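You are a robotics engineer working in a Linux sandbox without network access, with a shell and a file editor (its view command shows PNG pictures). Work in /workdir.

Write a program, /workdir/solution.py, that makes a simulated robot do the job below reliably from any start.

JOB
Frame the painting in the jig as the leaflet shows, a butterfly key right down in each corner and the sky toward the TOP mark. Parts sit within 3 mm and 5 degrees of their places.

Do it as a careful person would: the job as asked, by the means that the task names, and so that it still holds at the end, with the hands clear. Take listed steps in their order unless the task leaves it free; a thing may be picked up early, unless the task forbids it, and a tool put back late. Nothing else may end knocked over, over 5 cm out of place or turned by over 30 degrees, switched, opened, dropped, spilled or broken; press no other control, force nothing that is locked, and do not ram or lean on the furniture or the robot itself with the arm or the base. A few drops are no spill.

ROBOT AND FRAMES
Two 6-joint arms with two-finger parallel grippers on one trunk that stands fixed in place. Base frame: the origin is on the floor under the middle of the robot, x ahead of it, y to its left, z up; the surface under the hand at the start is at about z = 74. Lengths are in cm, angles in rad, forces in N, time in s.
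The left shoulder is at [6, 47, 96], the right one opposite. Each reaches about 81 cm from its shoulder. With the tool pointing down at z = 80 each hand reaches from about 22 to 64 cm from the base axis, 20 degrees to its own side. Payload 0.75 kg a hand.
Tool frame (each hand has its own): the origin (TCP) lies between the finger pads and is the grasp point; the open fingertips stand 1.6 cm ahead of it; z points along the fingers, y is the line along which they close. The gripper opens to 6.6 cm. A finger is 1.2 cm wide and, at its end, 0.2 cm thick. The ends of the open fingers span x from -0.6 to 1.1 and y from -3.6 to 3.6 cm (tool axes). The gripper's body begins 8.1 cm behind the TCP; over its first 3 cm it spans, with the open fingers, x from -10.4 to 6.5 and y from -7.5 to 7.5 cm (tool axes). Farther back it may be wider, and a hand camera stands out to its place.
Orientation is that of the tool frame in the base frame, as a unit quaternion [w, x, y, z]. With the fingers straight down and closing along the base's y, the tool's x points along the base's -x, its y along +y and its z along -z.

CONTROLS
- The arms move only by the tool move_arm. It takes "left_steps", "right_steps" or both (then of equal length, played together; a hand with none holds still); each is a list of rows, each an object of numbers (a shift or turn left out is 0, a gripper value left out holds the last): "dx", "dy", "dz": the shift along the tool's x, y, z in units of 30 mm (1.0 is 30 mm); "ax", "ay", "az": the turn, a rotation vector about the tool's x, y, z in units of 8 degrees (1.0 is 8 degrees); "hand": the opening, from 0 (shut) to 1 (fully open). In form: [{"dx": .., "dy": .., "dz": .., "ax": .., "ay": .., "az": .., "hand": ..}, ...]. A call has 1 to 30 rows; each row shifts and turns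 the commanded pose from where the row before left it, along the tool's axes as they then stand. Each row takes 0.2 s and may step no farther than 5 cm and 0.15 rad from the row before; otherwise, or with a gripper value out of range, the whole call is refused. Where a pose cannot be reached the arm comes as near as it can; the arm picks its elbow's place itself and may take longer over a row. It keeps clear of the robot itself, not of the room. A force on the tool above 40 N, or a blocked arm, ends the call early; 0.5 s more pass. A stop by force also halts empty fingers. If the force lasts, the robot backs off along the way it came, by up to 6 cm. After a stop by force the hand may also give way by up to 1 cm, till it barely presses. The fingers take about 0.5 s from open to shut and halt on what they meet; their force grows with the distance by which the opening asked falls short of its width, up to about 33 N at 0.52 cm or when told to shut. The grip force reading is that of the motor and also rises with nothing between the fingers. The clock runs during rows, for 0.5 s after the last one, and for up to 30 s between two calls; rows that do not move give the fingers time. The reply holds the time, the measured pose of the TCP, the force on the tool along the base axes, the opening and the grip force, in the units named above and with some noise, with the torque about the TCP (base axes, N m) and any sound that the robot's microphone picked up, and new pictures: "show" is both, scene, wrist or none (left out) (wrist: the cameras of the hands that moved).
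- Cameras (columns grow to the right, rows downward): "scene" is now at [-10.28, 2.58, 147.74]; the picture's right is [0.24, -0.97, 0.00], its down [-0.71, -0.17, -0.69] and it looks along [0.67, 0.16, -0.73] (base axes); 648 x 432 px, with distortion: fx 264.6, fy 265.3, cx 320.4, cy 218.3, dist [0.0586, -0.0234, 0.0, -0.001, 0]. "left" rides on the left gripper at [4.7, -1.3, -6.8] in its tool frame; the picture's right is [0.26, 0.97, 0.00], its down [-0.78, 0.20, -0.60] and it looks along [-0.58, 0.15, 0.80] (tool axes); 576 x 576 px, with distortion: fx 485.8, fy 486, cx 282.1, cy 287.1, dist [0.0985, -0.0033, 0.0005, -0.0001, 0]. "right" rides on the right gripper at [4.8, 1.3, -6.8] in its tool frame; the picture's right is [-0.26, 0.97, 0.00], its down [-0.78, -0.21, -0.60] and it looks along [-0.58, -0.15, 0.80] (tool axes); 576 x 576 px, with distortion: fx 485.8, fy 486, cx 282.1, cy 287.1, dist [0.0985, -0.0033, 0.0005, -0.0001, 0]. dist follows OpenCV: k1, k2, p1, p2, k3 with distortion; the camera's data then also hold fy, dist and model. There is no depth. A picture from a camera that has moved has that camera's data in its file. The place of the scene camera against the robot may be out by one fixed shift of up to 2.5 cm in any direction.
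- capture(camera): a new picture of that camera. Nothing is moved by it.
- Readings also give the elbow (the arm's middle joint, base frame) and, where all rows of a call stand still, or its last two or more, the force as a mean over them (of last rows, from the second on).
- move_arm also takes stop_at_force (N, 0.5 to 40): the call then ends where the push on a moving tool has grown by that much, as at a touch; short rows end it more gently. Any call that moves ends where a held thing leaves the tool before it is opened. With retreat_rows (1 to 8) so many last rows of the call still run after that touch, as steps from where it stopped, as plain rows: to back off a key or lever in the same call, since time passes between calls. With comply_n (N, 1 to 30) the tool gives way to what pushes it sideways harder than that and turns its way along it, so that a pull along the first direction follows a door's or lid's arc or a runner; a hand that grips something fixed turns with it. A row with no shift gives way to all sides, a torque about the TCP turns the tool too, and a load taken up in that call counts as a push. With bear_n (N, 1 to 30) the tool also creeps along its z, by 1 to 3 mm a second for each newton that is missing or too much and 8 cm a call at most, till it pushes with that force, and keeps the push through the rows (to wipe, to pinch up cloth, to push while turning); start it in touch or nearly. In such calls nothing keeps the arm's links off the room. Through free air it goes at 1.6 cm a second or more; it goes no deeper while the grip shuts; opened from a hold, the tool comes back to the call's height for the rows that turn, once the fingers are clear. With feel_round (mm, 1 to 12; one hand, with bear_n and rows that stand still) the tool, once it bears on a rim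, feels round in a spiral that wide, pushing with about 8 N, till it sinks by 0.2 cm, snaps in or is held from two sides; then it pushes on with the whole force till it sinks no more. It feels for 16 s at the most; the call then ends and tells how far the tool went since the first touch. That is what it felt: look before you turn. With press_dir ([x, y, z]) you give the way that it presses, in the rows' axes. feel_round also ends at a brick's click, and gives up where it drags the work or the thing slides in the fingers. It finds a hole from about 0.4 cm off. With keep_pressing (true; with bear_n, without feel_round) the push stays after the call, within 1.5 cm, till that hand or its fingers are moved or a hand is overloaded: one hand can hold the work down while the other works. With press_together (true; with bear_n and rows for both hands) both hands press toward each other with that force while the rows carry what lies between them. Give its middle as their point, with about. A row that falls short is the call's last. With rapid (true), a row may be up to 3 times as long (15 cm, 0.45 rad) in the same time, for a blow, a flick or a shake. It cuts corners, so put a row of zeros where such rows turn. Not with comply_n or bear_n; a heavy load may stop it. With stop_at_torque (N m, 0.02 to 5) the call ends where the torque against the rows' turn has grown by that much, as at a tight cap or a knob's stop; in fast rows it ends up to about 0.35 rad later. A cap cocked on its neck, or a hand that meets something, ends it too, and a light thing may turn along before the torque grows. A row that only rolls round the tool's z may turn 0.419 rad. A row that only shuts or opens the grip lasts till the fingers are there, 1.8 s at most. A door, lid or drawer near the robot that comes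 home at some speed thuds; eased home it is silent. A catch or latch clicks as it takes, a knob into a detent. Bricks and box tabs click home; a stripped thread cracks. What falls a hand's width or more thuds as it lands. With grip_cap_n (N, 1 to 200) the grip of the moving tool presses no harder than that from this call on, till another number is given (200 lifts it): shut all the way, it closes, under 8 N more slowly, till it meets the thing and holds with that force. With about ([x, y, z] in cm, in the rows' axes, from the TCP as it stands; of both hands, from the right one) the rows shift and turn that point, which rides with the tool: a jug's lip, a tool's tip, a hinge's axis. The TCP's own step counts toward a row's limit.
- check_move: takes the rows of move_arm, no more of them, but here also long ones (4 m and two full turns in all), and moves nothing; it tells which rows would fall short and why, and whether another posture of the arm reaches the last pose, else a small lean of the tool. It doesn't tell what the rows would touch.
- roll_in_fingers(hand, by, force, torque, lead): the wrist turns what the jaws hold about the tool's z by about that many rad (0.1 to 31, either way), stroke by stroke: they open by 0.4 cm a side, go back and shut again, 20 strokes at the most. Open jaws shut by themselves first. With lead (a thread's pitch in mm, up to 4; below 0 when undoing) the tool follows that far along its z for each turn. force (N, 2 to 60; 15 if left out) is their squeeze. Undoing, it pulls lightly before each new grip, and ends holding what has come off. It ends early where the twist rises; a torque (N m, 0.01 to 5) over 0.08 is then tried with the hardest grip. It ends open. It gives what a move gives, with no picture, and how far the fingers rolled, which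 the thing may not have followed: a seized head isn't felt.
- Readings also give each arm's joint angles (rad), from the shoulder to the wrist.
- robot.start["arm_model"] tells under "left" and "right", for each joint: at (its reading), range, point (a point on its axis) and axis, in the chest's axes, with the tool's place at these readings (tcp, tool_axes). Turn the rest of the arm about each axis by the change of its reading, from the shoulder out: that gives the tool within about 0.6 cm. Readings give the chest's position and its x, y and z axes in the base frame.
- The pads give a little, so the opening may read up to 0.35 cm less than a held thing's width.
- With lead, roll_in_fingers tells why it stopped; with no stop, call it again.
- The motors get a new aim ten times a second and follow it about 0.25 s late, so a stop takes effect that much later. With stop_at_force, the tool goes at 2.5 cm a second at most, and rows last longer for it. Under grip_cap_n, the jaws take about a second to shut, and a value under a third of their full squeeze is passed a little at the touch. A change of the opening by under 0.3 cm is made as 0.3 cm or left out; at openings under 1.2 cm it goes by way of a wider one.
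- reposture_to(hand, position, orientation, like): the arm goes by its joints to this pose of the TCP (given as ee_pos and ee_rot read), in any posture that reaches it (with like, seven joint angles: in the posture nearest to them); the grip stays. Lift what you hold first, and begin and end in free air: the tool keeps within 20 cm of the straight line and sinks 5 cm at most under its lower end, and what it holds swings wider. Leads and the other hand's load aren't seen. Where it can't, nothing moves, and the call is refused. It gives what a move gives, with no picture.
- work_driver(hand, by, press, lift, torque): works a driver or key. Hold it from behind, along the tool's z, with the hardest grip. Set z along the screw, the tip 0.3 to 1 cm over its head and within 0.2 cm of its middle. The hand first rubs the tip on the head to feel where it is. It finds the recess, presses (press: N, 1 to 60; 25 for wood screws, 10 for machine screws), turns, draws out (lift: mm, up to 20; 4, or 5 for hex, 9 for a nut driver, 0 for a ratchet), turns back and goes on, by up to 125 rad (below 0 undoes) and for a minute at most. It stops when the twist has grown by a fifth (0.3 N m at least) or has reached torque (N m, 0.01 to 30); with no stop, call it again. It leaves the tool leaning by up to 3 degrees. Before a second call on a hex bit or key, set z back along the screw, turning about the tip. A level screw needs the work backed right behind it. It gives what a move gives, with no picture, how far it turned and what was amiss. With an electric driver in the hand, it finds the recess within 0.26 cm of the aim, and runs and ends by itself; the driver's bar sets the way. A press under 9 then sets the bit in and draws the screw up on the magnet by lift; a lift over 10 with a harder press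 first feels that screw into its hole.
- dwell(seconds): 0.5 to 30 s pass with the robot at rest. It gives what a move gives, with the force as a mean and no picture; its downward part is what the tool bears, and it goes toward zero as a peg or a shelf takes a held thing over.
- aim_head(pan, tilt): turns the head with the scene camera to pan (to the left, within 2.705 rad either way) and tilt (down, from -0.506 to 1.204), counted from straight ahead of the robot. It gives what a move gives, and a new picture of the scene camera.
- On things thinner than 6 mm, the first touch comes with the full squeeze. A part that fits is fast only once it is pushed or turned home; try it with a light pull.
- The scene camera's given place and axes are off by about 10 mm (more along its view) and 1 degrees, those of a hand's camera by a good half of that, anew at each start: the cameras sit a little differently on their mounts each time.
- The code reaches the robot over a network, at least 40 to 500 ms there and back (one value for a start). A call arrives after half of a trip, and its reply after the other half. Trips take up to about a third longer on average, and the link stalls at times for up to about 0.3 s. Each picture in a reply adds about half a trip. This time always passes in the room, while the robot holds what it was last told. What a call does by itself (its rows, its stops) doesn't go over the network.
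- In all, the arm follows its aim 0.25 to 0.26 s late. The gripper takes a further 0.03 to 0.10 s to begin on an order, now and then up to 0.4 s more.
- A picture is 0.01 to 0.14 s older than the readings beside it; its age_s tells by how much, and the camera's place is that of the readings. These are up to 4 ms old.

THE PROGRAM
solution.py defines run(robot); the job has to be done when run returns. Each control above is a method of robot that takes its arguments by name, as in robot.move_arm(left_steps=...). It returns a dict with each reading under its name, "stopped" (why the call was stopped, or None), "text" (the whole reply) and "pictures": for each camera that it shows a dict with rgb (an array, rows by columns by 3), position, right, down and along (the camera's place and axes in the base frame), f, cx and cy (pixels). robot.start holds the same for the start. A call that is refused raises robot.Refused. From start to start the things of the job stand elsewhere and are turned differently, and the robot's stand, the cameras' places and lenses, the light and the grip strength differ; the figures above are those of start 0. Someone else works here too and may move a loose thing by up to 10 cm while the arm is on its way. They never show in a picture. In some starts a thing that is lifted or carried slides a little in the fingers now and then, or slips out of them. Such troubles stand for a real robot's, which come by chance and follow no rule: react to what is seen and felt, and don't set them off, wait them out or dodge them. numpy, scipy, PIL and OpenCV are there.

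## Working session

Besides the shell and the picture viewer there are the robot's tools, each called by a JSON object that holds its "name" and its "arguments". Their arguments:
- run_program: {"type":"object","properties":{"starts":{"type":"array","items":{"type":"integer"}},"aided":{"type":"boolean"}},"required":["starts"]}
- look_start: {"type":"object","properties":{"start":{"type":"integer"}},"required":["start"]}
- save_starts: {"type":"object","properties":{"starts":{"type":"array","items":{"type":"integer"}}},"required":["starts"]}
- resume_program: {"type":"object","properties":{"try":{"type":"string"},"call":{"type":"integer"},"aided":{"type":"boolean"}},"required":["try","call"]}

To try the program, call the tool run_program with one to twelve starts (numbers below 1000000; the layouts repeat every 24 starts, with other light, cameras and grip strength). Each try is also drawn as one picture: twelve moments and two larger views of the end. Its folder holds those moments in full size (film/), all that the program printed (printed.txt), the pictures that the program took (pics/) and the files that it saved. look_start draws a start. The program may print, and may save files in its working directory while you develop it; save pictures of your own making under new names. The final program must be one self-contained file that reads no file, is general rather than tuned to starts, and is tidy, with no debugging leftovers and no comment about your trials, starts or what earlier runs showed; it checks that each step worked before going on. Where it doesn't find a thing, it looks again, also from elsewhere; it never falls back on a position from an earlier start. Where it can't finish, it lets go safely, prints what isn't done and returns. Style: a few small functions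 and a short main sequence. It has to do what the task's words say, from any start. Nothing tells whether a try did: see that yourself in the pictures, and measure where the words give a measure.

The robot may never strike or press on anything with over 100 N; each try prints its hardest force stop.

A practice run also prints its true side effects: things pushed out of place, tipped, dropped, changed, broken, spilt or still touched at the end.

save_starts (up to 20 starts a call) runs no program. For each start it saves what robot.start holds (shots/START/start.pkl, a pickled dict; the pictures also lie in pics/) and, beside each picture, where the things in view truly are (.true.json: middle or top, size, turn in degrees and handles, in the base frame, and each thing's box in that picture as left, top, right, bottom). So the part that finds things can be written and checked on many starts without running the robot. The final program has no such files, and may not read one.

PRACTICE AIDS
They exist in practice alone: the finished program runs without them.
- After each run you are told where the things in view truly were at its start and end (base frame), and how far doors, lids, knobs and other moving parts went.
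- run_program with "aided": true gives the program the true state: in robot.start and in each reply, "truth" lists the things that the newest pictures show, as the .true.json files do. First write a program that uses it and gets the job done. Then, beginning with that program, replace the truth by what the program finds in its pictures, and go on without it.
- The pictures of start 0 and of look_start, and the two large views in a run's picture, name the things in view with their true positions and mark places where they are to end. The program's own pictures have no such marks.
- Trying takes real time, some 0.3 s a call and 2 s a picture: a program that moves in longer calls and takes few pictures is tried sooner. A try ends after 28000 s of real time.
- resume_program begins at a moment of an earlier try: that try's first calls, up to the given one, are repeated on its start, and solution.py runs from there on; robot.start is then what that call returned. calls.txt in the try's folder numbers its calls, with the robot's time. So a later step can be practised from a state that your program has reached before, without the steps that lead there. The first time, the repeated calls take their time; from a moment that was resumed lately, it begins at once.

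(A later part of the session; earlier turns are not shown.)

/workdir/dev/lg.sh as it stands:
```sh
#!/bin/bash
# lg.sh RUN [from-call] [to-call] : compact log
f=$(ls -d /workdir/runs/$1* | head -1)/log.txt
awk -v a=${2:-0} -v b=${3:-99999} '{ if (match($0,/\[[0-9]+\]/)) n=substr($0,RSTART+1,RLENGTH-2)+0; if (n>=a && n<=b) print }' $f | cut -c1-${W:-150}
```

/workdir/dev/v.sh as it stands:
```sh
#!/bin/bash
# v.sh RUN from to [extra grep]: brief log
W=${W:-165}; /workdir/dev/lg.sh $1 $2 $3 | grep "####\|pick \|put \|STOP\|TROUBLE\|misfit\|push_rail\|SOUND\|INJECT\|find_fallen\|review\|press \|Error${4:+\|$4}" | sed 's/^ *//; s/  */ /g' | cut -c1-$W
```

View /workdir/dev/m.png

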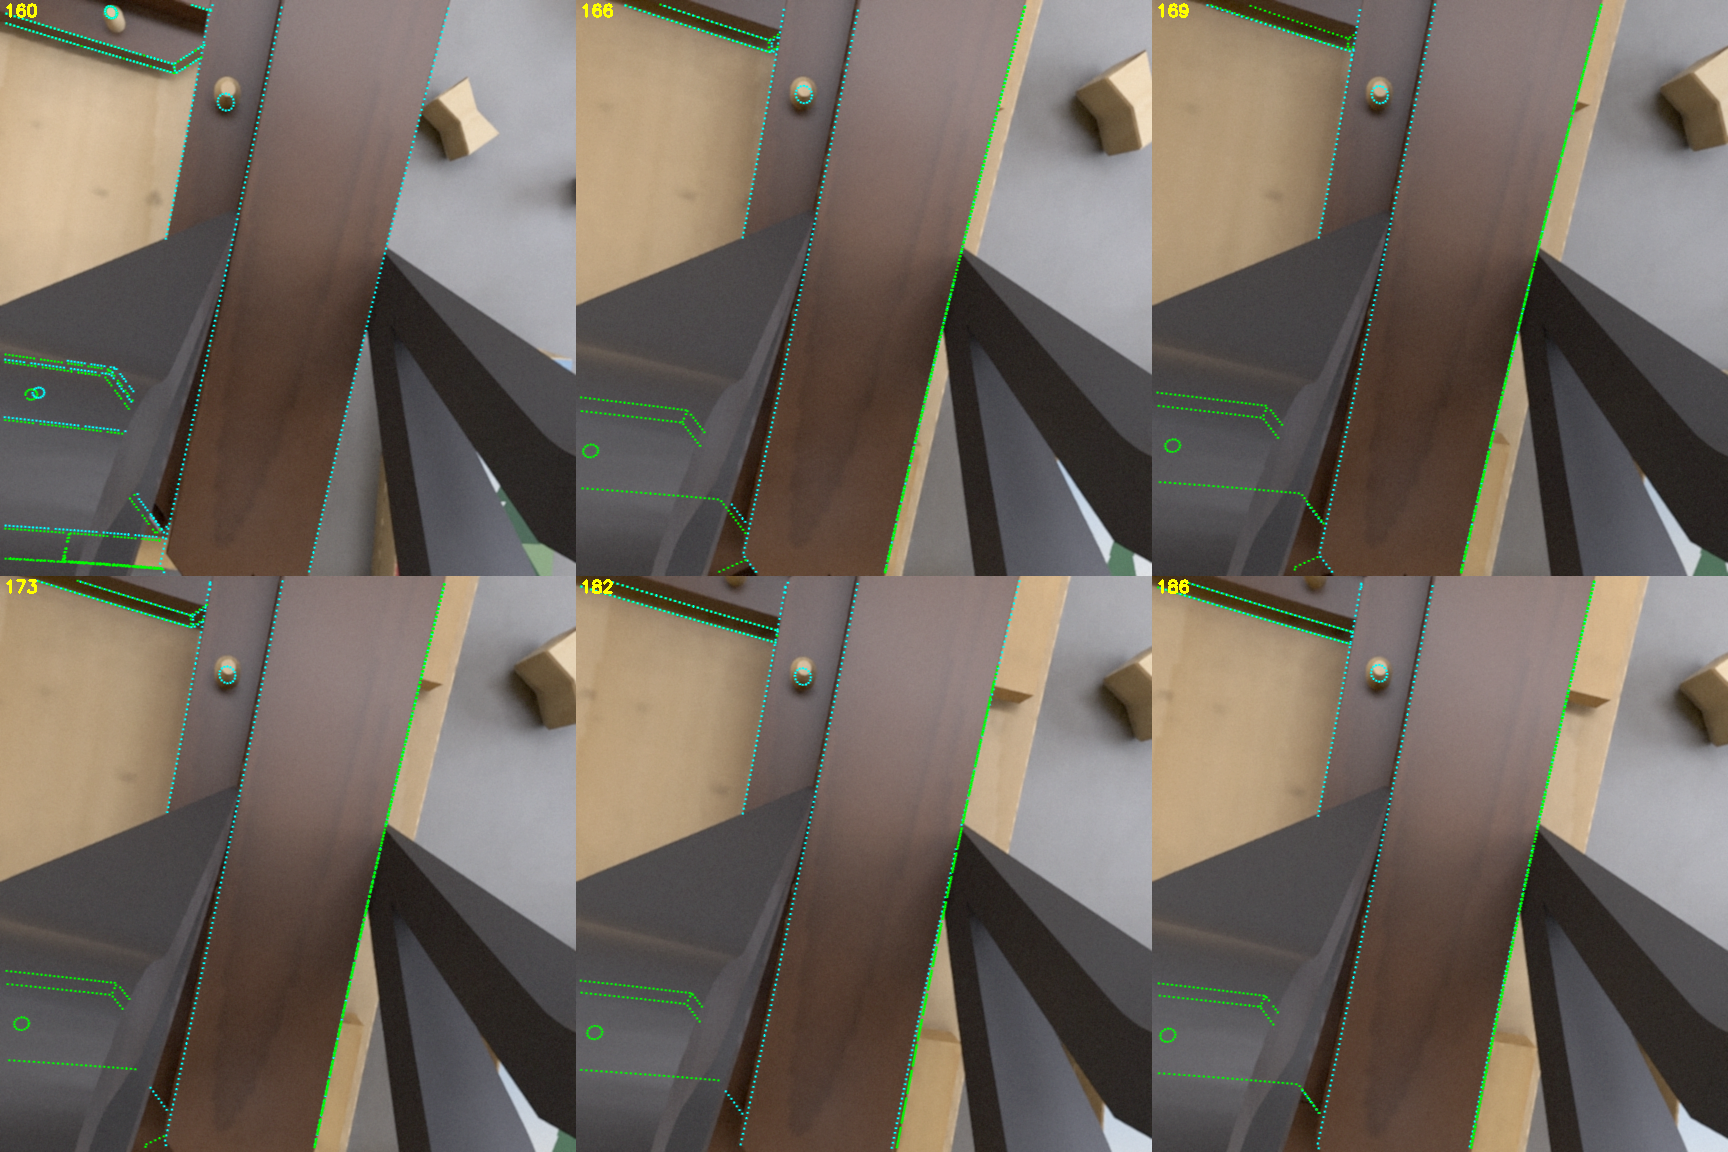

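```bash
cd /workdir; cat src/c_vision.py; cat src/b_shapes.py
```

```text
# ---------------------------------------------------------------- matching shapes to pictures

Fit = namedtuple("Fit", "motion score count weight")
BINS = 8


class Picture:
    """A picture with its camera's pose (x right, y down, z ahead) and lens."""

    def __init__(self, data):
        self.rgb = np.asarray(data["rgb"])
        self.pose = shift(*data["position"])
        self.pose[:3, :3] = Rotation.from_matrix(
            np.array([data["right"], data["down"], data["along"]]).T).as_matrix()
        self.focal = np.array([data["f"], data.get("fy", data["f"])])
        self.middle = np.array([data["cx"], data["cy"]])
        self.dist = np.array(data.get("dist", np.zeros(5)), float)
        self.size = np.array(self.rgb.shape[1::-1])
        self.smooth = cv2.GaussianBlur(self.rgb.astype(np.float32), (0, 0), 0.8)
        self.tone = cv2.GaussianBlur(16 * np.sqrt(self.rgb.astype(np.float32)), (0, 0), 0.8)
        self.anchored = False  # whether the jig in it has told the camera's pose
        self.blank([])

    def blank(self, bodies):
        """Leave out the pixels that show these bodies."""
        self.clear, self.maps = ~self.silhouette(bodies, 5), {}

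    def project(self, points):
        local = (np.asarray(points, float) - self.pose[:3, 3]) @ self.pose[:3, :3]
        x, y = np.moveaxis(local[..., :2] / np.maximum(local[..., 2:], 0.2), -1, 0)
        k1, k2, p1, p2, k3 = self.dist
        r = np.minimum(x * x + y * y, 2.5)
        gain = 1 + r * (k1 + r * (k2 + r * k3))
        bent = [x * gain + 2 * p1 * x * y + p2 * (r + 2 * x * x),
                y * gain + 2 * p2 * x * y + p1 * (r + 2 * y * y)]
        return np.stack(bent, -1) * self.focal + self.middle

    def on_plane(self, pixels, z):
        """Where the rays of these pixels meet the level plane at height z."""
        flat = (np.reshape(pixels, (-1, 1, 2)) - self.middle) / self.focal
        rays = np.c_[cv2.undistortPoints(flat, np.eye(3), self.dist)[:, 0], np.ones(len(flat))]
        rays = rays @ self.pose[:3, :3].T
        return self.pose[:3, 3] + rays * (z - self.pose[2, 3]) / np.minimum(rays[:, 2:], -1e-3)

    def shows(self, pixels, border=4, mask=True):
        inside = ((pixels >= border) & (pixels < self.size - border)).all(-1)
        u, v = np.moveaxis(np.clip(pixels, 0, self.size - 1).round().astype(int), -1, 0)
        return inside & (self.clear & mask)[v, u]

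    def silhouette(self, bodies, grow=0):
        mask = np.zeros(self.rgb.shape[:2], np.uint8)
        for body in bodies:
            for solid in body.shape.solids:
                pixels = np.clip(self.project(carry(body.pose, solid)), -4000, 4000)
                cv2.fillConvexPoly(mask, cv2.convexHull(pixels.round().astype(np.int32)), 1)
        return cv2.dilate(mask, np.ones((2 * grow + 1,) * 2, np.uint8)) > 0

    def edge_map(self, scale):
        """Edge strength (0 to 1) for each direction of the normal, in cells of `scale` pixels."""
        if scale not in self.maps and scale == 1:
            gx, gy = (cv2.Sobel(self.tone, cv2.CV_32F, *d, scale=0.25) for d in ((1, 0), (0, 1)))
            xx, xy, yy = (cv2.GaussianBlur((a * b).sum(2), (0, 0), 0.8)
                          for a, b in ((gx, gx), (gx, gy), (gy, gy)))
            double = np.arange(BINS, dtype=np.float32)[:, None, None] * (2 * np.pi / BINS)
            ridge = np.hypot(xx - yy, 2 * xy) + 1e-6
            facing = np.maximum((np.cos(double) * (xx - yy) + np.sin(double) * 2 * xy) / ridge, 0)
            self.maps[1] = facing ** 2 * (self.clear * ridge / (ridge + 250)).astype(np.float32)
        elif scale not in self.maps:
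            self.maps[scale] = np.array([
                cv2.GaussianBlur(cv2.dilate(layer, np.ones((scale, scale), np.uint8))
                                 [scale // 2::scale, scale // 2::scale], (0, 0), 0.7)
                for layer in self.edge_map(1)])
        return self.maps[scale]

    def edge_sum(self, pixels, bins, scale):
        """For each row of pixels, the summed strength of the edges there that run the given ways."""
        layers, cells = self.edge_map(scale), ((pixels + 0.5) / scale).astype(int)
        u, v = np.moveaxis(np.clip(cells, 0, np.array(layers.shape[:0:-1]) - 1), -1, 0)
        return (layers[bins, v, u] * ((u == cells[..., 0]) & (v == cells[..., 1]))).sum(1)


class Outline:
    """The edge points of some bodies that one picture can show, evenly spread over it."""

    def __init__(self, picture, bodies, screens, motion):
        self.picture = picture
        bodies = [Body(b.shape, motion @ b.pose) for b in bodies]
        points = np.concatenate([carry(b.pose, b.shape.points) for b in bodies])
        tangents = np.concatenate([b.shape.tangents @ b.pose[:3, :3].T for b in bodies])
        pixels = picture.project(points)
        run = picture.project(points + 0.01 * tangents) - pixels
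        length = norm(run, axis=1) + 1e-9
        keep = (np.diff(np.cumsum(length * 10) // 4, prepend=0) > 0) & picture.shows(pixels)
        for body in bodies + list(screens):
            back = inv(body.pose)
            keep[keep] = ~body.shape.hides(carry(back, picture.pose[:3, 3]), carry(back, points[keep]))
        self.points = carry(inv(motion), points[keep])
        self.normals = (run / length[:, None])[keep] @ np.array([[0, -1], [1, 0]])
        self.bins = np.round(np.arctan2(self.normals[:, 1], self.normals[:, 0]) * BINS / np.pi).astype(int) % BINS

    def linearise(self, motion, modes):
        """Pixels after the motion, and how each mode (a twist) moves them."""
        points = carry(motion, self.points)
        pixels = self.picture.project(points)
        moved = points[:, None] + 1e-3 * (modes[:, :3] + np.cross(modes[:, 3:], points[:, None]))
        return pixels, (self.picture.project(moved) - pixels[:, None]) * 1e3

    def edges(self, pixels, window):
        """Offset along each normal to the best edge within the window, and its strength."""
        steps = np.arange(-window - 1, window + 1.01, 0.5)
        side = self.normals @ np.array([[0, 1], [-1, 0]])
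        grid = pixels[:, None] + steps[:, None] * self.normals[:, None]
        profile = sum(cv2.remap(self.picture.tone, (grid + k * side[:, None]).astype(np.float32), None,
                                cv2.INTER_LINEAR) for k in (-2, -1, 0, 1, 2)) / 5
        slope = norm(profile[:, 2:] - profile[:, :-2], axis=2)
        before, here, after = slope[:, :-2], slope[:, 1:-1], slope[:, 2:]
        steps = steps[2:-2]
        peak = (here >= before) & (here >= after) & self.picture.shows(grid[:, 2:-2], 1)
        strength = peak * here ** 2 / (here ** 2 + 25)
        best = np.arange(len(pixels)), (strength * here ** 0.3 * np.exp(-(steps / window) ** 2)).argmax(1)
        bend = np.minimum(before[best] - 2 * here[best] + after[best], -1e-6)
        return steps[best[1]] + np.clip(0.25 * (before[best] - after[best]) / bend, -0.3, 0.3), strength[best]


def coarse_guesses(outlines, modes, centre, spread):
    """The few most promising mixes of the modes round `centre`, by a search from coarse to fine."""
    parts = []
    motion = screw_of(centre, modes, outlines)
    for outline in outlines:
        few = slice(None, None, 1 + len(outline.points) * len(outlines) // 260)
        pixels, moves = outline.linearise(motion, modes)
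        parts.append((outline.picture, pixels[few], moves[few], outline.normals[few], outline.bins[few]))
    across = np.concatenate([np.einsum("nkd,nd->nk", p[2], p[3]) for p in parts])
    firmness = across.T @ across / len(across)

    def scatter(shape, pixels):
        """Random mixes that move the edges by about so many pixels, and no more than the modes allow."""
        root = np.linalg.cholesky(inv(np.eye(len(modes)) + firmness / pixels ** 2))
        return RANDOM.normal(size=(*shape, len(modes))) @ root.T

    def merit(mixes, scale):
        total = 0
        for picture, pixels, moves, _, bins in parts:
            total = total + picture.edge_sum(pixels + np.tensordot(mixes - centre, moves, (1, 1)), bins, scale)
        return total / len(across) - 0.003 * (mixes ** 2).sum(1)

    reach = min(np.sqrt(np.trace(firmness)), 2 * spread)
    scales = [s for s in (8, 4, 2) if s < reach / 2.5] + [1]
    mixes = centre + 1.2 * scatter([int(np.clip(200 * reach, 400, 5000))], spread)
    mixes[0] = centre
    mixes = mixes[np.argsort(-merit(mixes, scales[0]))[:32]]
    for scale in np.repeat(scales, 3):
        tries = mixes[:, None] + scatter((len(mixes), 24), 0.6 * scale) * 0.8
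        tries[:, 0] = mixes
        merits = merit(tries.reshape(-1, len(modes)), scale).reshape(len(mixes), -1)
        mixes = tries[np.arange(len(mixes)), merits.argmax(1)]
        mixes = mixes[np.argsort(-merits.max(1))[:max(8, int(len(mixes) * 0.9))]]
    distinct = [mixes[0]]
    for mix in mixes:
        if min(np.std(across @ (mix - other)) for other in distinct) > 1.2:
            distinct.append(mix)
    return distinct[:3]


def polish(outlines, modes, mix, windows):
    """Robust least squares on the distances to the nearest edges."""
    for window in windows:
        motion = screw_of(mix, modes, outlines)
        slopes, offsets, strengths = [], [], []
        for outline in outlines:
            pixels, moves = outline.linearise(motion, np.eye(6))
            offset, strength = outline.edges(pixels, window)
            slopes.append(np.einsum("nkd,nd->nk", moves, outline.normals))
            offsets.append(offset)
            strengths.append(strength)
        slopes, offsets, strengths = map(np.concatenate, (slopes, offsets, strengths))
        across, step = slopes @ modes.T, np.zeros(len(mix))
        for _ in range(4):
            miss = offsets - across @ step
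            weights = strengths / (1 + (miss / (0.3 * window)) ** 2) ** 2
            step = np.linalg.solve(across.T @ (across * weights[:, None]) + np.eye(len(mix)),
                                   across.T @ (weights * offsets) - mix)
        mix = mix + step
    score = np.mean(strengths * np.exp(-(miss / 1.0) ** 2))
    return mix, score, slopes.T @ (slopes * weights[:, None])


def screw_of(mix, modes, outlines):
    twist = mix @ modes
    centre = np.concatenate([o.points for o in outlines]).mean(0)
    return screw(np.r_[twist[:3] + np.cross(twist[3:], centre), twist[3:]], centre)


def align(jobs, modes):
    """The rigid motion that lays bodies onto their edges in pictures.

    jobs: (picture, bodies to match, bodies that may hide them) for each picture.
    modes: twists of one standard deviation each, along which the motion is sought.
    """
    def outlines_after(motion):
        found = [Outline(*job, motion) for job in jobs]
        return [o for o in found if len(o.points) >= 8]

    best, best_merit = Fit(np.eye(4), 0.0, 0, np.zeros((6, 6))), -np.inf
    best_mix = np.zeros(len(modes))
    for spread in (1000, 10, 3):
        outlines = outlines_after(best.motion)
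        if not outlines:
            break
        guesses = coarse_guesses(outlines, modes, best_mix, spread)
        guesses.append(polish(outlines, modes, guesses[0], (14, 12, 9, 6, 4) if spread > 3 else (5, 4))[0])
        for mix in guesses:
            seen = outlines_after(screw_of(mix, modes, outlines))
            if seen:
                mix, score, weight = polish(seen, modes, mix, (3, 3, 2, 2, 1.5))
                if score - 0.003 * mix @ mix > best_merit:
                    best_merit, best_mix = score - 0.003 * mix @ mix, mix
                    best = Fit(screw_of(mix, modes, seen), score, sum(len(o.points) for o in seen), weight)
    return best


# ---------------------------------------------------------------- shapes

class Shape:
    """Visible edges, sampled every millimetre, and the convex solids that hide them."""

    def __init__(self, edges, solids):
        points, tangents = [], []
        for a, b in edges:
            n = max(2, int(norm(b - a) / 0.1))
            points.append(a + np.outer((np.arange(n) + 0.5) / n, b - a))
            tangents.append(np.tile((b - a) / norm(b - a), (n, 1)))
        self.points, self.tangents = np.concatenate(points), np.concatenate(tangents)
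        self.solids = solids
        self.planes = [np.unique(ConvexHull(s).equations.round(5), axis=0) for s in solids]
        self.corners = np.concatenate(solids)
        self.middle, self.size = (self.corners.max(0) + self.corners.min(0)) / 2, np.ptp(self.corners, axis=0)

    def hides(self, eye, points):
        """Which points lie behind the shape as seen from the eye (all in the shape's frame)."""
        hidden = np.zeros(len(points), bool)
        for planes in self.planes:
            a = planes[:, :3] @ eye + planes[:, 3] + 0.02
            b = points @ planes[:, :3].T + planes[:, 3] + 0.02
            t = a / np.where(a == b, 1e-9, a - b)
            enter = np.where(a > 0, np.where(b <= 0, t, 1), 0).max(1)
            leave = np.where((a <= 0) & (b > 0), t, 1).min(1)
            hidden |= enter < leave
        return hidden

    def gap(self, points):
        """Rough signed distance of points from the shape."""
        return np.min([(points @ p[:, :3].T + p[:, 3]).max(-1) for p in self.planes], axis=0)

    def lowered(self, pose, floor):
        """A pose shifted up or down until the shape touches a floor."""
        return shift(z=floor - carry(pose, self.corners)[:, 2].min()) @ pose

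    def resting(self, pose, floor):
        """The nearest pose in which the shape lies on a floor with one of its six sides."""
        axis = pose[:3, np.abs(pose[2, :3]).argmax()]
        spin = Rotation.align_vectors([[0, 0, 1]], [axis * np.sign(axis[2])])[0].as_rotvec()
        return self.lowered(screw(np.r_[0, 0, 0, spin], carry(pose, self.middle)) @ pose, floor)


Body = namedtuple("Body", "shape pose")


def level(outline, z):
    return np.array([(x, y, z) for x, y in outline], float)


def prism(outline, low, high):
    return np.r_[level(outline, low), level(outline, high)]


def ring(corners):
    return list(zip(corners, np.roll(corners, -1, axis=0)))


def oblong(x0, x1, y0, y1):
    return [(x0, y0), (x1, y0), (x1, y1), (x0, y1)]


def box_edges(outline, low, high):
    foot, top = level(outline, low), level(outline, high)
    return ring(foot) + ring(top) + list(zip(foot, top))


HALF = 9.05
RAIL_TOP, RAIL_FACE, LEDGE_TOP, RAIL_WIDTH = 1.8, 3.0, 0.8, 4.3
SOCKET_FLOOR, SOCKET_FROM_TIP = 0.6, 2.1
KEY_HEIGHT, PANEL_HEIGHT, PLATE, BLOCK_TOP = 1.6, 2.0, 1.2, 0.8


def rail_shape():
    """Origin under the middle of the outer face; x along the rail, y toward its ledge."""
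    tip = np.array([HALF, 0.0])
    along, into = np.array([-1, 1]) / np.sqrt(2), np.array([-1, -1]) / np.sqrt(2)
    socket = [tip + along * (SOCKET_FROM_TIP + s) + into * d
              for s, d in ((-0.41, 0), (-0.70, 1.135), (0.70, 1.135), (0.41, 0))]
    end = [tip, *socket, np.array([HALF - RAIL_FACE, RAIL_FACE])]
    knee = np.array([HALF - RAIL_WIDTH, RAIL_WIDTH])
    flip = np.array([-1, 1])
    foot = [tip, knee, knee * flip, tip * flip]
    ledge = level([end[-1], knee, knee * flip, end[-1] * flip], LEDGE_TOP)
    edges = ring(level(end + [p * flip for p in end[::-1]], RAIL_TOP - 0.015))
    edges += ring(level(foot, 0)) + ring(ledge)[:3]
    solids = [prism(foot, 0, SOCKET_FLOOR),
              prism([end[-1], knee, knee * flip, end[-1] * flip], 0, LEDGE_TOP),
              prism([socket[2], socket[3], end[-1], end[-1] * flip, socket[3] * flip,
                     socket[2] * flip], 0, RAIL_TOP),
              prism([(socket[1][0], 0), socket[1], socket[2], socket[2] * flip,
                     socket[1] * flip, (-socket[1][0], 0)], 0, RAIL_TOP),
              prism(oblong(-6, 6, 0, RAIL_FACE), 0, RAIL_TOP)]
    for side in (1, flip):
        edges += [prism([tip * side], 0, RAIL_TOP), prism([knee * side], 0, LEDGE_TOP)]
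        solids.append(prism(np.array([tip, socket[0], socket[1], (socket[1][0], 0)]) * side,
                            0, RAIL_TOP))
        pin = np.array([3.0, 3.65]) * side
        around = np.array([(np.cos(a), np.sin(a)) for a in np.arange(8) * np.pi / 4])
        edges += ring(level(pin + 0.16 * around, 1.38))
        solids.append(np.r_[prism(pin + 0.3 * around, 0.7, 1.2), level(pin + 0.15 * around, 1.38)])
    return Shape(edges, solids)


def key_shape():
    """Origin under the waist; x from end to end. The foot is chamfered, the top bevelled."""
    def bow(inset, z):
        half, waist = 1.1 - inset, 0.385 - 1.03 * inset
        wing = waist + 0.243 * half
        return level([(half, wing), (0, waist), (-half, wing),
                      (-half, -wing), (0, -waist), (half, -wing)], z)
    bows = np.array([bow(0.13, 0), bow(0, 0.3), bow(0, KEY_HEIGHT - 0.09), bow(0.04, KEY_HEIGHT)])
    edges = [edge for corners in bows for edge in ring(corners)]
    edges += [edge for i in range(6) for edge in zip(bows[:, i], bows[1:, i])]
    return Shape(edges, [bows[:, half].reshape(-1, 3) for half in ([0, 1, 4, 5], [1, 2, 3, 4])])


def panel_shape():
    """Origin under the middle; x toward the sky."""
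    outline = oblong(-5.95, 5.95, -2.925, 2.925)
    return Shape(box_edges(outline, 0, PANEL_HEIGHT), [prism(outline, 0, PANEL_HEIGHT)])


def jig_shape():
    """Origin on the plate in the middle of the frame; x toward the TOP mark."""
    plate = oblong(-11.1, 12.9, -11.1, 11.1)
    edges = ring(level(plate, 0)) + ring(level(plate, -PLATE))
    edges += ring(level(oblong(11.0, 12.4, -2.19, 2.19), 0))
    solids = [prism(plate, -PLATE, 0)]
    section = [(9.12, 0), (9.12, 0.5), (9.34, BLOCK_TOP), (10.54, BLOCK_TOP), (10.54, 0)]
    for quarter, side in itertools.product(range(4), (1, -1)):
        a, b = (carry(turn(2, quarter * np.pi / 2), [(x, side * y, z) for x, z in section])
                for y in (4.58, 8.58))
        edges += ring(a) + ring(b) + list(zip(a, b))
        solids.append(np.r_[a, b])
    return Shape(edges, solids)


def trimmings_shape():
    """The label and the four bolts on the jig's plate."""
    around = 0.8 * np.array([(np.cos(a), np.sin(a)) for a in np.arange(8) * np.pi / 4])
    label = oblong(11.0, 12.4, -2.19, 2.19)
    bolts = [prism(around + middle, 0, 0.4) for middle in oblong(-10.1, 11.9, -10.1, 10.1)]
    return Shape(ring(level(label, 0)), [prism(label, 0, 0.05), *bolts])


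TIP = np.array([0.37, 0.0, 1.6])


def finger_shape():
    """The finger on the tool's +y side when shut, in the tool frame."""
    near, far, back = (0.87, 0, 1.61), (-0.13, 0, 1.59), (0.87, 0.152, 1.61)
    roots = [(1.855, 0.527, -3.475), (-1.925, 0.492, -3.54), (1.9, 2.404, -3.475), (-1.925, 2.4, -3.54)]
    edges = np.array([(near, far), (near, back), (near, roots[0]), (far, roots[1]),
                      (back, roots[2]), ((0.244, 0.178, -0.153), (0.898, 0.527, -3.49))])
    blade = [near, far, back, (-0.13, 0.152, 1.59), *roots]
    heel = [*roots, *((x, y, z) for x, z in ((2.45, -4.3), (2.5, -6), (-2.2, -6)) for y in (0.55, 2.9))]
    return Shape(edges, [np.array(blade), np.array(heel)])


RAIL, KEY, PANEL = rail_shape(), key_shape(), panel_shape()
JIG, TRIMMINGS, FINGER = jig_shape(), trimmings_shape(), finger_shape()


def fingers(tool, gap):
    return [Body(FINGER, tool @ np.diag([1, side, 1, 1]) @ shift(y=gap / 2)) for side in (1, -1)]
```

```bash
cd /workdir; W=170 dev/v.sh 033_start113 418 1131 | head -150
```

```text
[418] =misfit [ 0.19 -0.15] off (-0.13 0.08 -0.21 y0.4 t0.5) []
[418] #### fill right rail t=762 real=896
[418] pick left rail (39.07 23.99 74.00 y-165.1 t0.0) tilt -35 x -0.8 w 3.0 h 1.3
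[431] put right rail (43.70 -3.60 75.20 y1.1 t0.0)
[469] TROUBLE the rail does not go in
[469] #### fill right rail t=860 real=1010
[470] put table (39.00 24.00 74.00 y-165.0 t0.0)
[483] review_rails 
[487] =misfit [0.44 0. ] off (-0.43 -0.06 0.00 y-0.1 t0.0) []
[487] =misfit [0.44 0. ] off (-0.43 -0.06 0.00 y-0.1 t0.0) []
[491] =misfit [0.57 0. ] off (0.30 0.36 0.00 y-0.8 t0.0) []
[491] push_rail (34.84 4.99 75.20 y-89.7 t0.0)
[503] =misfit [0.26 0. ] off (0.25 0.05 0.00 y-0.0 t0.0) []
[507] =misfit [0.07 0. ] off (-0.06 -0.00 0.00 y0.2 t0.0) []
[507] pick left rail (38.92 23.98 74.00 y-165.5 t0.0) tilt -35 x -0.8 w 3.0 h 1.3
[516] put right rail (43.70 -3.60 75.20 y1.1 t0.0)
[568] TROUBLE the rail does not go in
[568] #### fill right rail t=1049 real=1233
[569] put table (43.00 24.00 74.00 y30.0 t0.0)
[581] review_rails 
[585] =misfit [0.53 0. ] off (-0.50 -0.07 0.00 y0.3 t0.0) []
[585] =misfit [0.53 0. ] off (-0.50 -0.07 0.00 y0.3 t0.0) []
[585] TROUBLE the top rail does not sit right
[585] #### fill top rail t=1076 real=1267
[585] =misfit [0.53 0. ] off (-0.50 -0.07 0.00 y0.3 t0.0) []
[585] pick left rail (52.65 5.12 75.20 y91.4 t0.0) tilt -30 x 0.9 w 3.0 h 1.2
[597] put top rail (52.57 5.62 75.20 y91.1 t0.0)
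[611] =misfit [0.36 0. ] off (-0.31 -0.05 0.00 y0.5 t0.0) []
[611] #### fill right rail t=1130 real=1321
[611] pick left rail (43.11 23.96 74.00 y30.3 t0.0) tilt -35 x -0.8 w 3.0 h 1.3
[621] put right rail (43.70 -3.60 75.20 y1.1 t0.0)
[668] TROUBLE the rail does not go in
[668] #### fill right rail t=1236 real=1448
[669] put table (43.00 24.00 74.00 y30.0 t0.0)
[680] review_rails 
[684] =misfit [0.54 0. ] off (-0.51 -0.07 0.00 y0.3 t0.0) []
[684] =misfit [0.54 0. ] off (-0.51 -0.07 0.00 y0.3 t0.0) []
[684] TROUBLE the top rail does not sit right
[684] #### fill top rail t=1261 real=1479
[684] =misfit [0.54 0. ] off (-0.51 -0.07 0.00 y0.3 t0.0) []
[684] pick left rail (52.65 5.11 75.20 y91.4 t0.0) tilt -35 x -2.0 w 3.0 h 1.3
[694] put top rail (52.57 5.62 75.20 y91.1 t0.0)
[733] =misfit [0.06 0. ] off (0.00 -0.03 0.00 y0.2 t0.0) []
[733] #### fill right rail t=1348 real=1554
[734] pick left rail (43.03 23.90 74.00 y30.0 t0.0) tilt -35 x -0.8 w 3.0 h 1.3
[745] put right rail (43.70 -3.60 75.20 y1.1 t0.0)
[747] STOP stopped in row 8 (left hand): the held thing left the tool; the commanded pose is now the measured one [] 0.0 6.6
[748] TROUBLE the rail slipped out
[748] #### fill right rail t=1380 real=1574
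[750] find_fallen rail [44.99 14.58 80.65]
[752] =find_fallen [] | truth []
[752] pick left rail (42.53 19.09 74.00 y10.6 t0.0) tilt -40 x 0.6 w 3.0 h 1.3
[760] put right rail (43.70 -3.60 75.20 y1.1 t0.0)
[868] TROUBLE the rail does not go in
[868] #### fill right rail t=1594 real=1798
[869] put table (53.00 28.00 74.00 y180.0 t0.0)
[870] TROUBLE the left hand cannot reach there
[870] #### fill right rail t=1596 real=1802
[870] put table (41.00 34.00 74.00 y-135.0 t0.0)
[883] review_rails 
[887] =misfit [0.77 0. ] off (-0.74 -0.10 0.00 y0.3 t0.0) []
[887] =misfit [0.77 0. ] off (-0.74 -0.10 0.00 y0.3 t0.0) []
[887] TROUBLE the top rail does not sit right
[887] #### fill top rail t=1630 real=1831
[887] =misfit [0.77 0. ] off (-0.74 -0.10 0.00 y0.3 t0.0) []
[887] pick left rail (52.68 4.89 75.20 y91.4 t0.0) tilt -24 x 1.0 w 3.0 h 1.2
[899] put top rail (52.57 5.62 75.20 y91.1 t0.0)
[901] STOP stopped in row 5 (left hand): the held thing left the tool; the commanded pose is now the measured one [] 0.0 6.6
[902] TROUBLE the rail slipped out
[902] #### fill top rail t=1657 real=1850
[904] find_fallen rail [50.32 5.49 80.77]
[909] =find_fallen ['(53.29 5.69 75.85 y92.7 t11.9) mid [51. 5.58 76.29]'] | truth []
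[909] =misfit [0.97 0.67] off (0.05 -0.72 0.65 y1.6 t11.9) []
[909] pick left rail (53.29 5.69 75.85 y92.7 t11.9) tilt -24 x -0.4 w 3.0 h 1.8
[923] put top rail (52.57 5.62 75.20 y91.1 t0.0)
[945] =misfit [ 0.27 -0.14] off (0.23 -0.08 -0.15 y0.3 t0.4) []
[945] #### fill right rail t=1750 real=1927
[946] pick left rail (41.27 33.94 74.00 y-135.0 t0.0) tilt -30 x 0.5 w 3.0 h 1.2
[954] put right rail (43.70 -3.60 75.20 y1.1 t0.0)
[997] TROUBLE the rail cannot be lined up
[997] #### fill right rail t=1838 real=2011
[998] put table (41.00 24.00 74.00 y-165.0 t0.0)
[1011] review_rails 
[1015] =misfit [0.11 0. ] off (-0.01 -0.09 0.00 y0.1 t0.0) []
[1019] =misfit [0.67 0. ] off (0.57 0.11 0.00 y-0.9 t0.0) []
[1019] push_rail (34.59 4.71 75.20 y-89.9 t0.0)
[1031] =misfit [0.72 0. ] off (0.68 -0.04 0.00 y-0.5 t0.0) []
[1031] TROUBLE the bottom rail does not sit right
[1031] #### fill bottom rail t=1904 real=2060
[1031] =misfit [0.72 0. ] off (0.68 -0.04 0.00 y-0.5 t0.0) []
[1031] pick right rail (34.45 4.60 75.20 y-89.4 t0.0) tilt -18 x -0.3 w 3.0 h 1.2
[1041] put bottom rail (34.47 5.28 75.20 y-88.9 t0.0)
[1057] TROUBLE the right hand cannot reach there
[1057] #### fill bottom rail t=1946 real=2093
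[1058] put table (35.00 -20.00 74.00 y-165.0 t0.0)
[1060] STOP stopped in row 17 (right hand): the held thing left the tool; the commanded pose is now the measured one [] 6.6 0.0
[1061] TROUBLE the rail slipped out
[1061] #### fill bottom rail t=1955 real=2100
[1063] find_fallen rail [37.98 -4.58 79.67]
[1068] =find_fallen ['(37.51 -4.48 75.78 y8.8 t1.0) mid [37.16 -2.35 76.67]'] | truth []
[1068] pick right rail (37.51 -4.48 75.78 y8.8 t1.0) tilt -10 x -1.6 w 3.0 h 1.2
[1079] put bottom rail (34.47 5.28 75.20 y-88.9 t0.0)
[1081] STOP stopped in row 9 (right hand): the held thing left the tool; the commanded pose is now the measured one [] 6.6 0.0
[1082] TROUBLE the rail slipped out
[1082] #### fill bottom rail t=2014 real=2148
[1084] find_fallen rail [37.96 1.92 80.05]
[1086] =find_fallen ['(36.27 -0.28 75.13 y-29.1 t0.2) mid [37.32 1.61 76.03]'] | truth []
[1086] pick right rail (36.27 -0.28 75.13 y-29.1 t0.2) tilt -10 x 1.2 w 3.0 h 1.1
[1095] put bottom rail (34.47 5.28 75.20 y-88.9 t0.0)
[1111] TROUBLE the right hand cannot reach there
[1111] #### fill bottom rail t=2064 real=2191
[1112] put table (37.00 -18.00 74.00 y-165.0 t0.0)
[1123] review_rails 
[1126] =misfit [0.11 0. ] off (0.08 -0.07 0.00 y0.0 t0.0) []
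[1129] =misfit [0.47 0. ] off (0.45 -0.08 0.00 y-0.1 t0.0) []
[1129] TROUBLE the left rail does not sit right
[1131] #### end t=2104 real=2221
```

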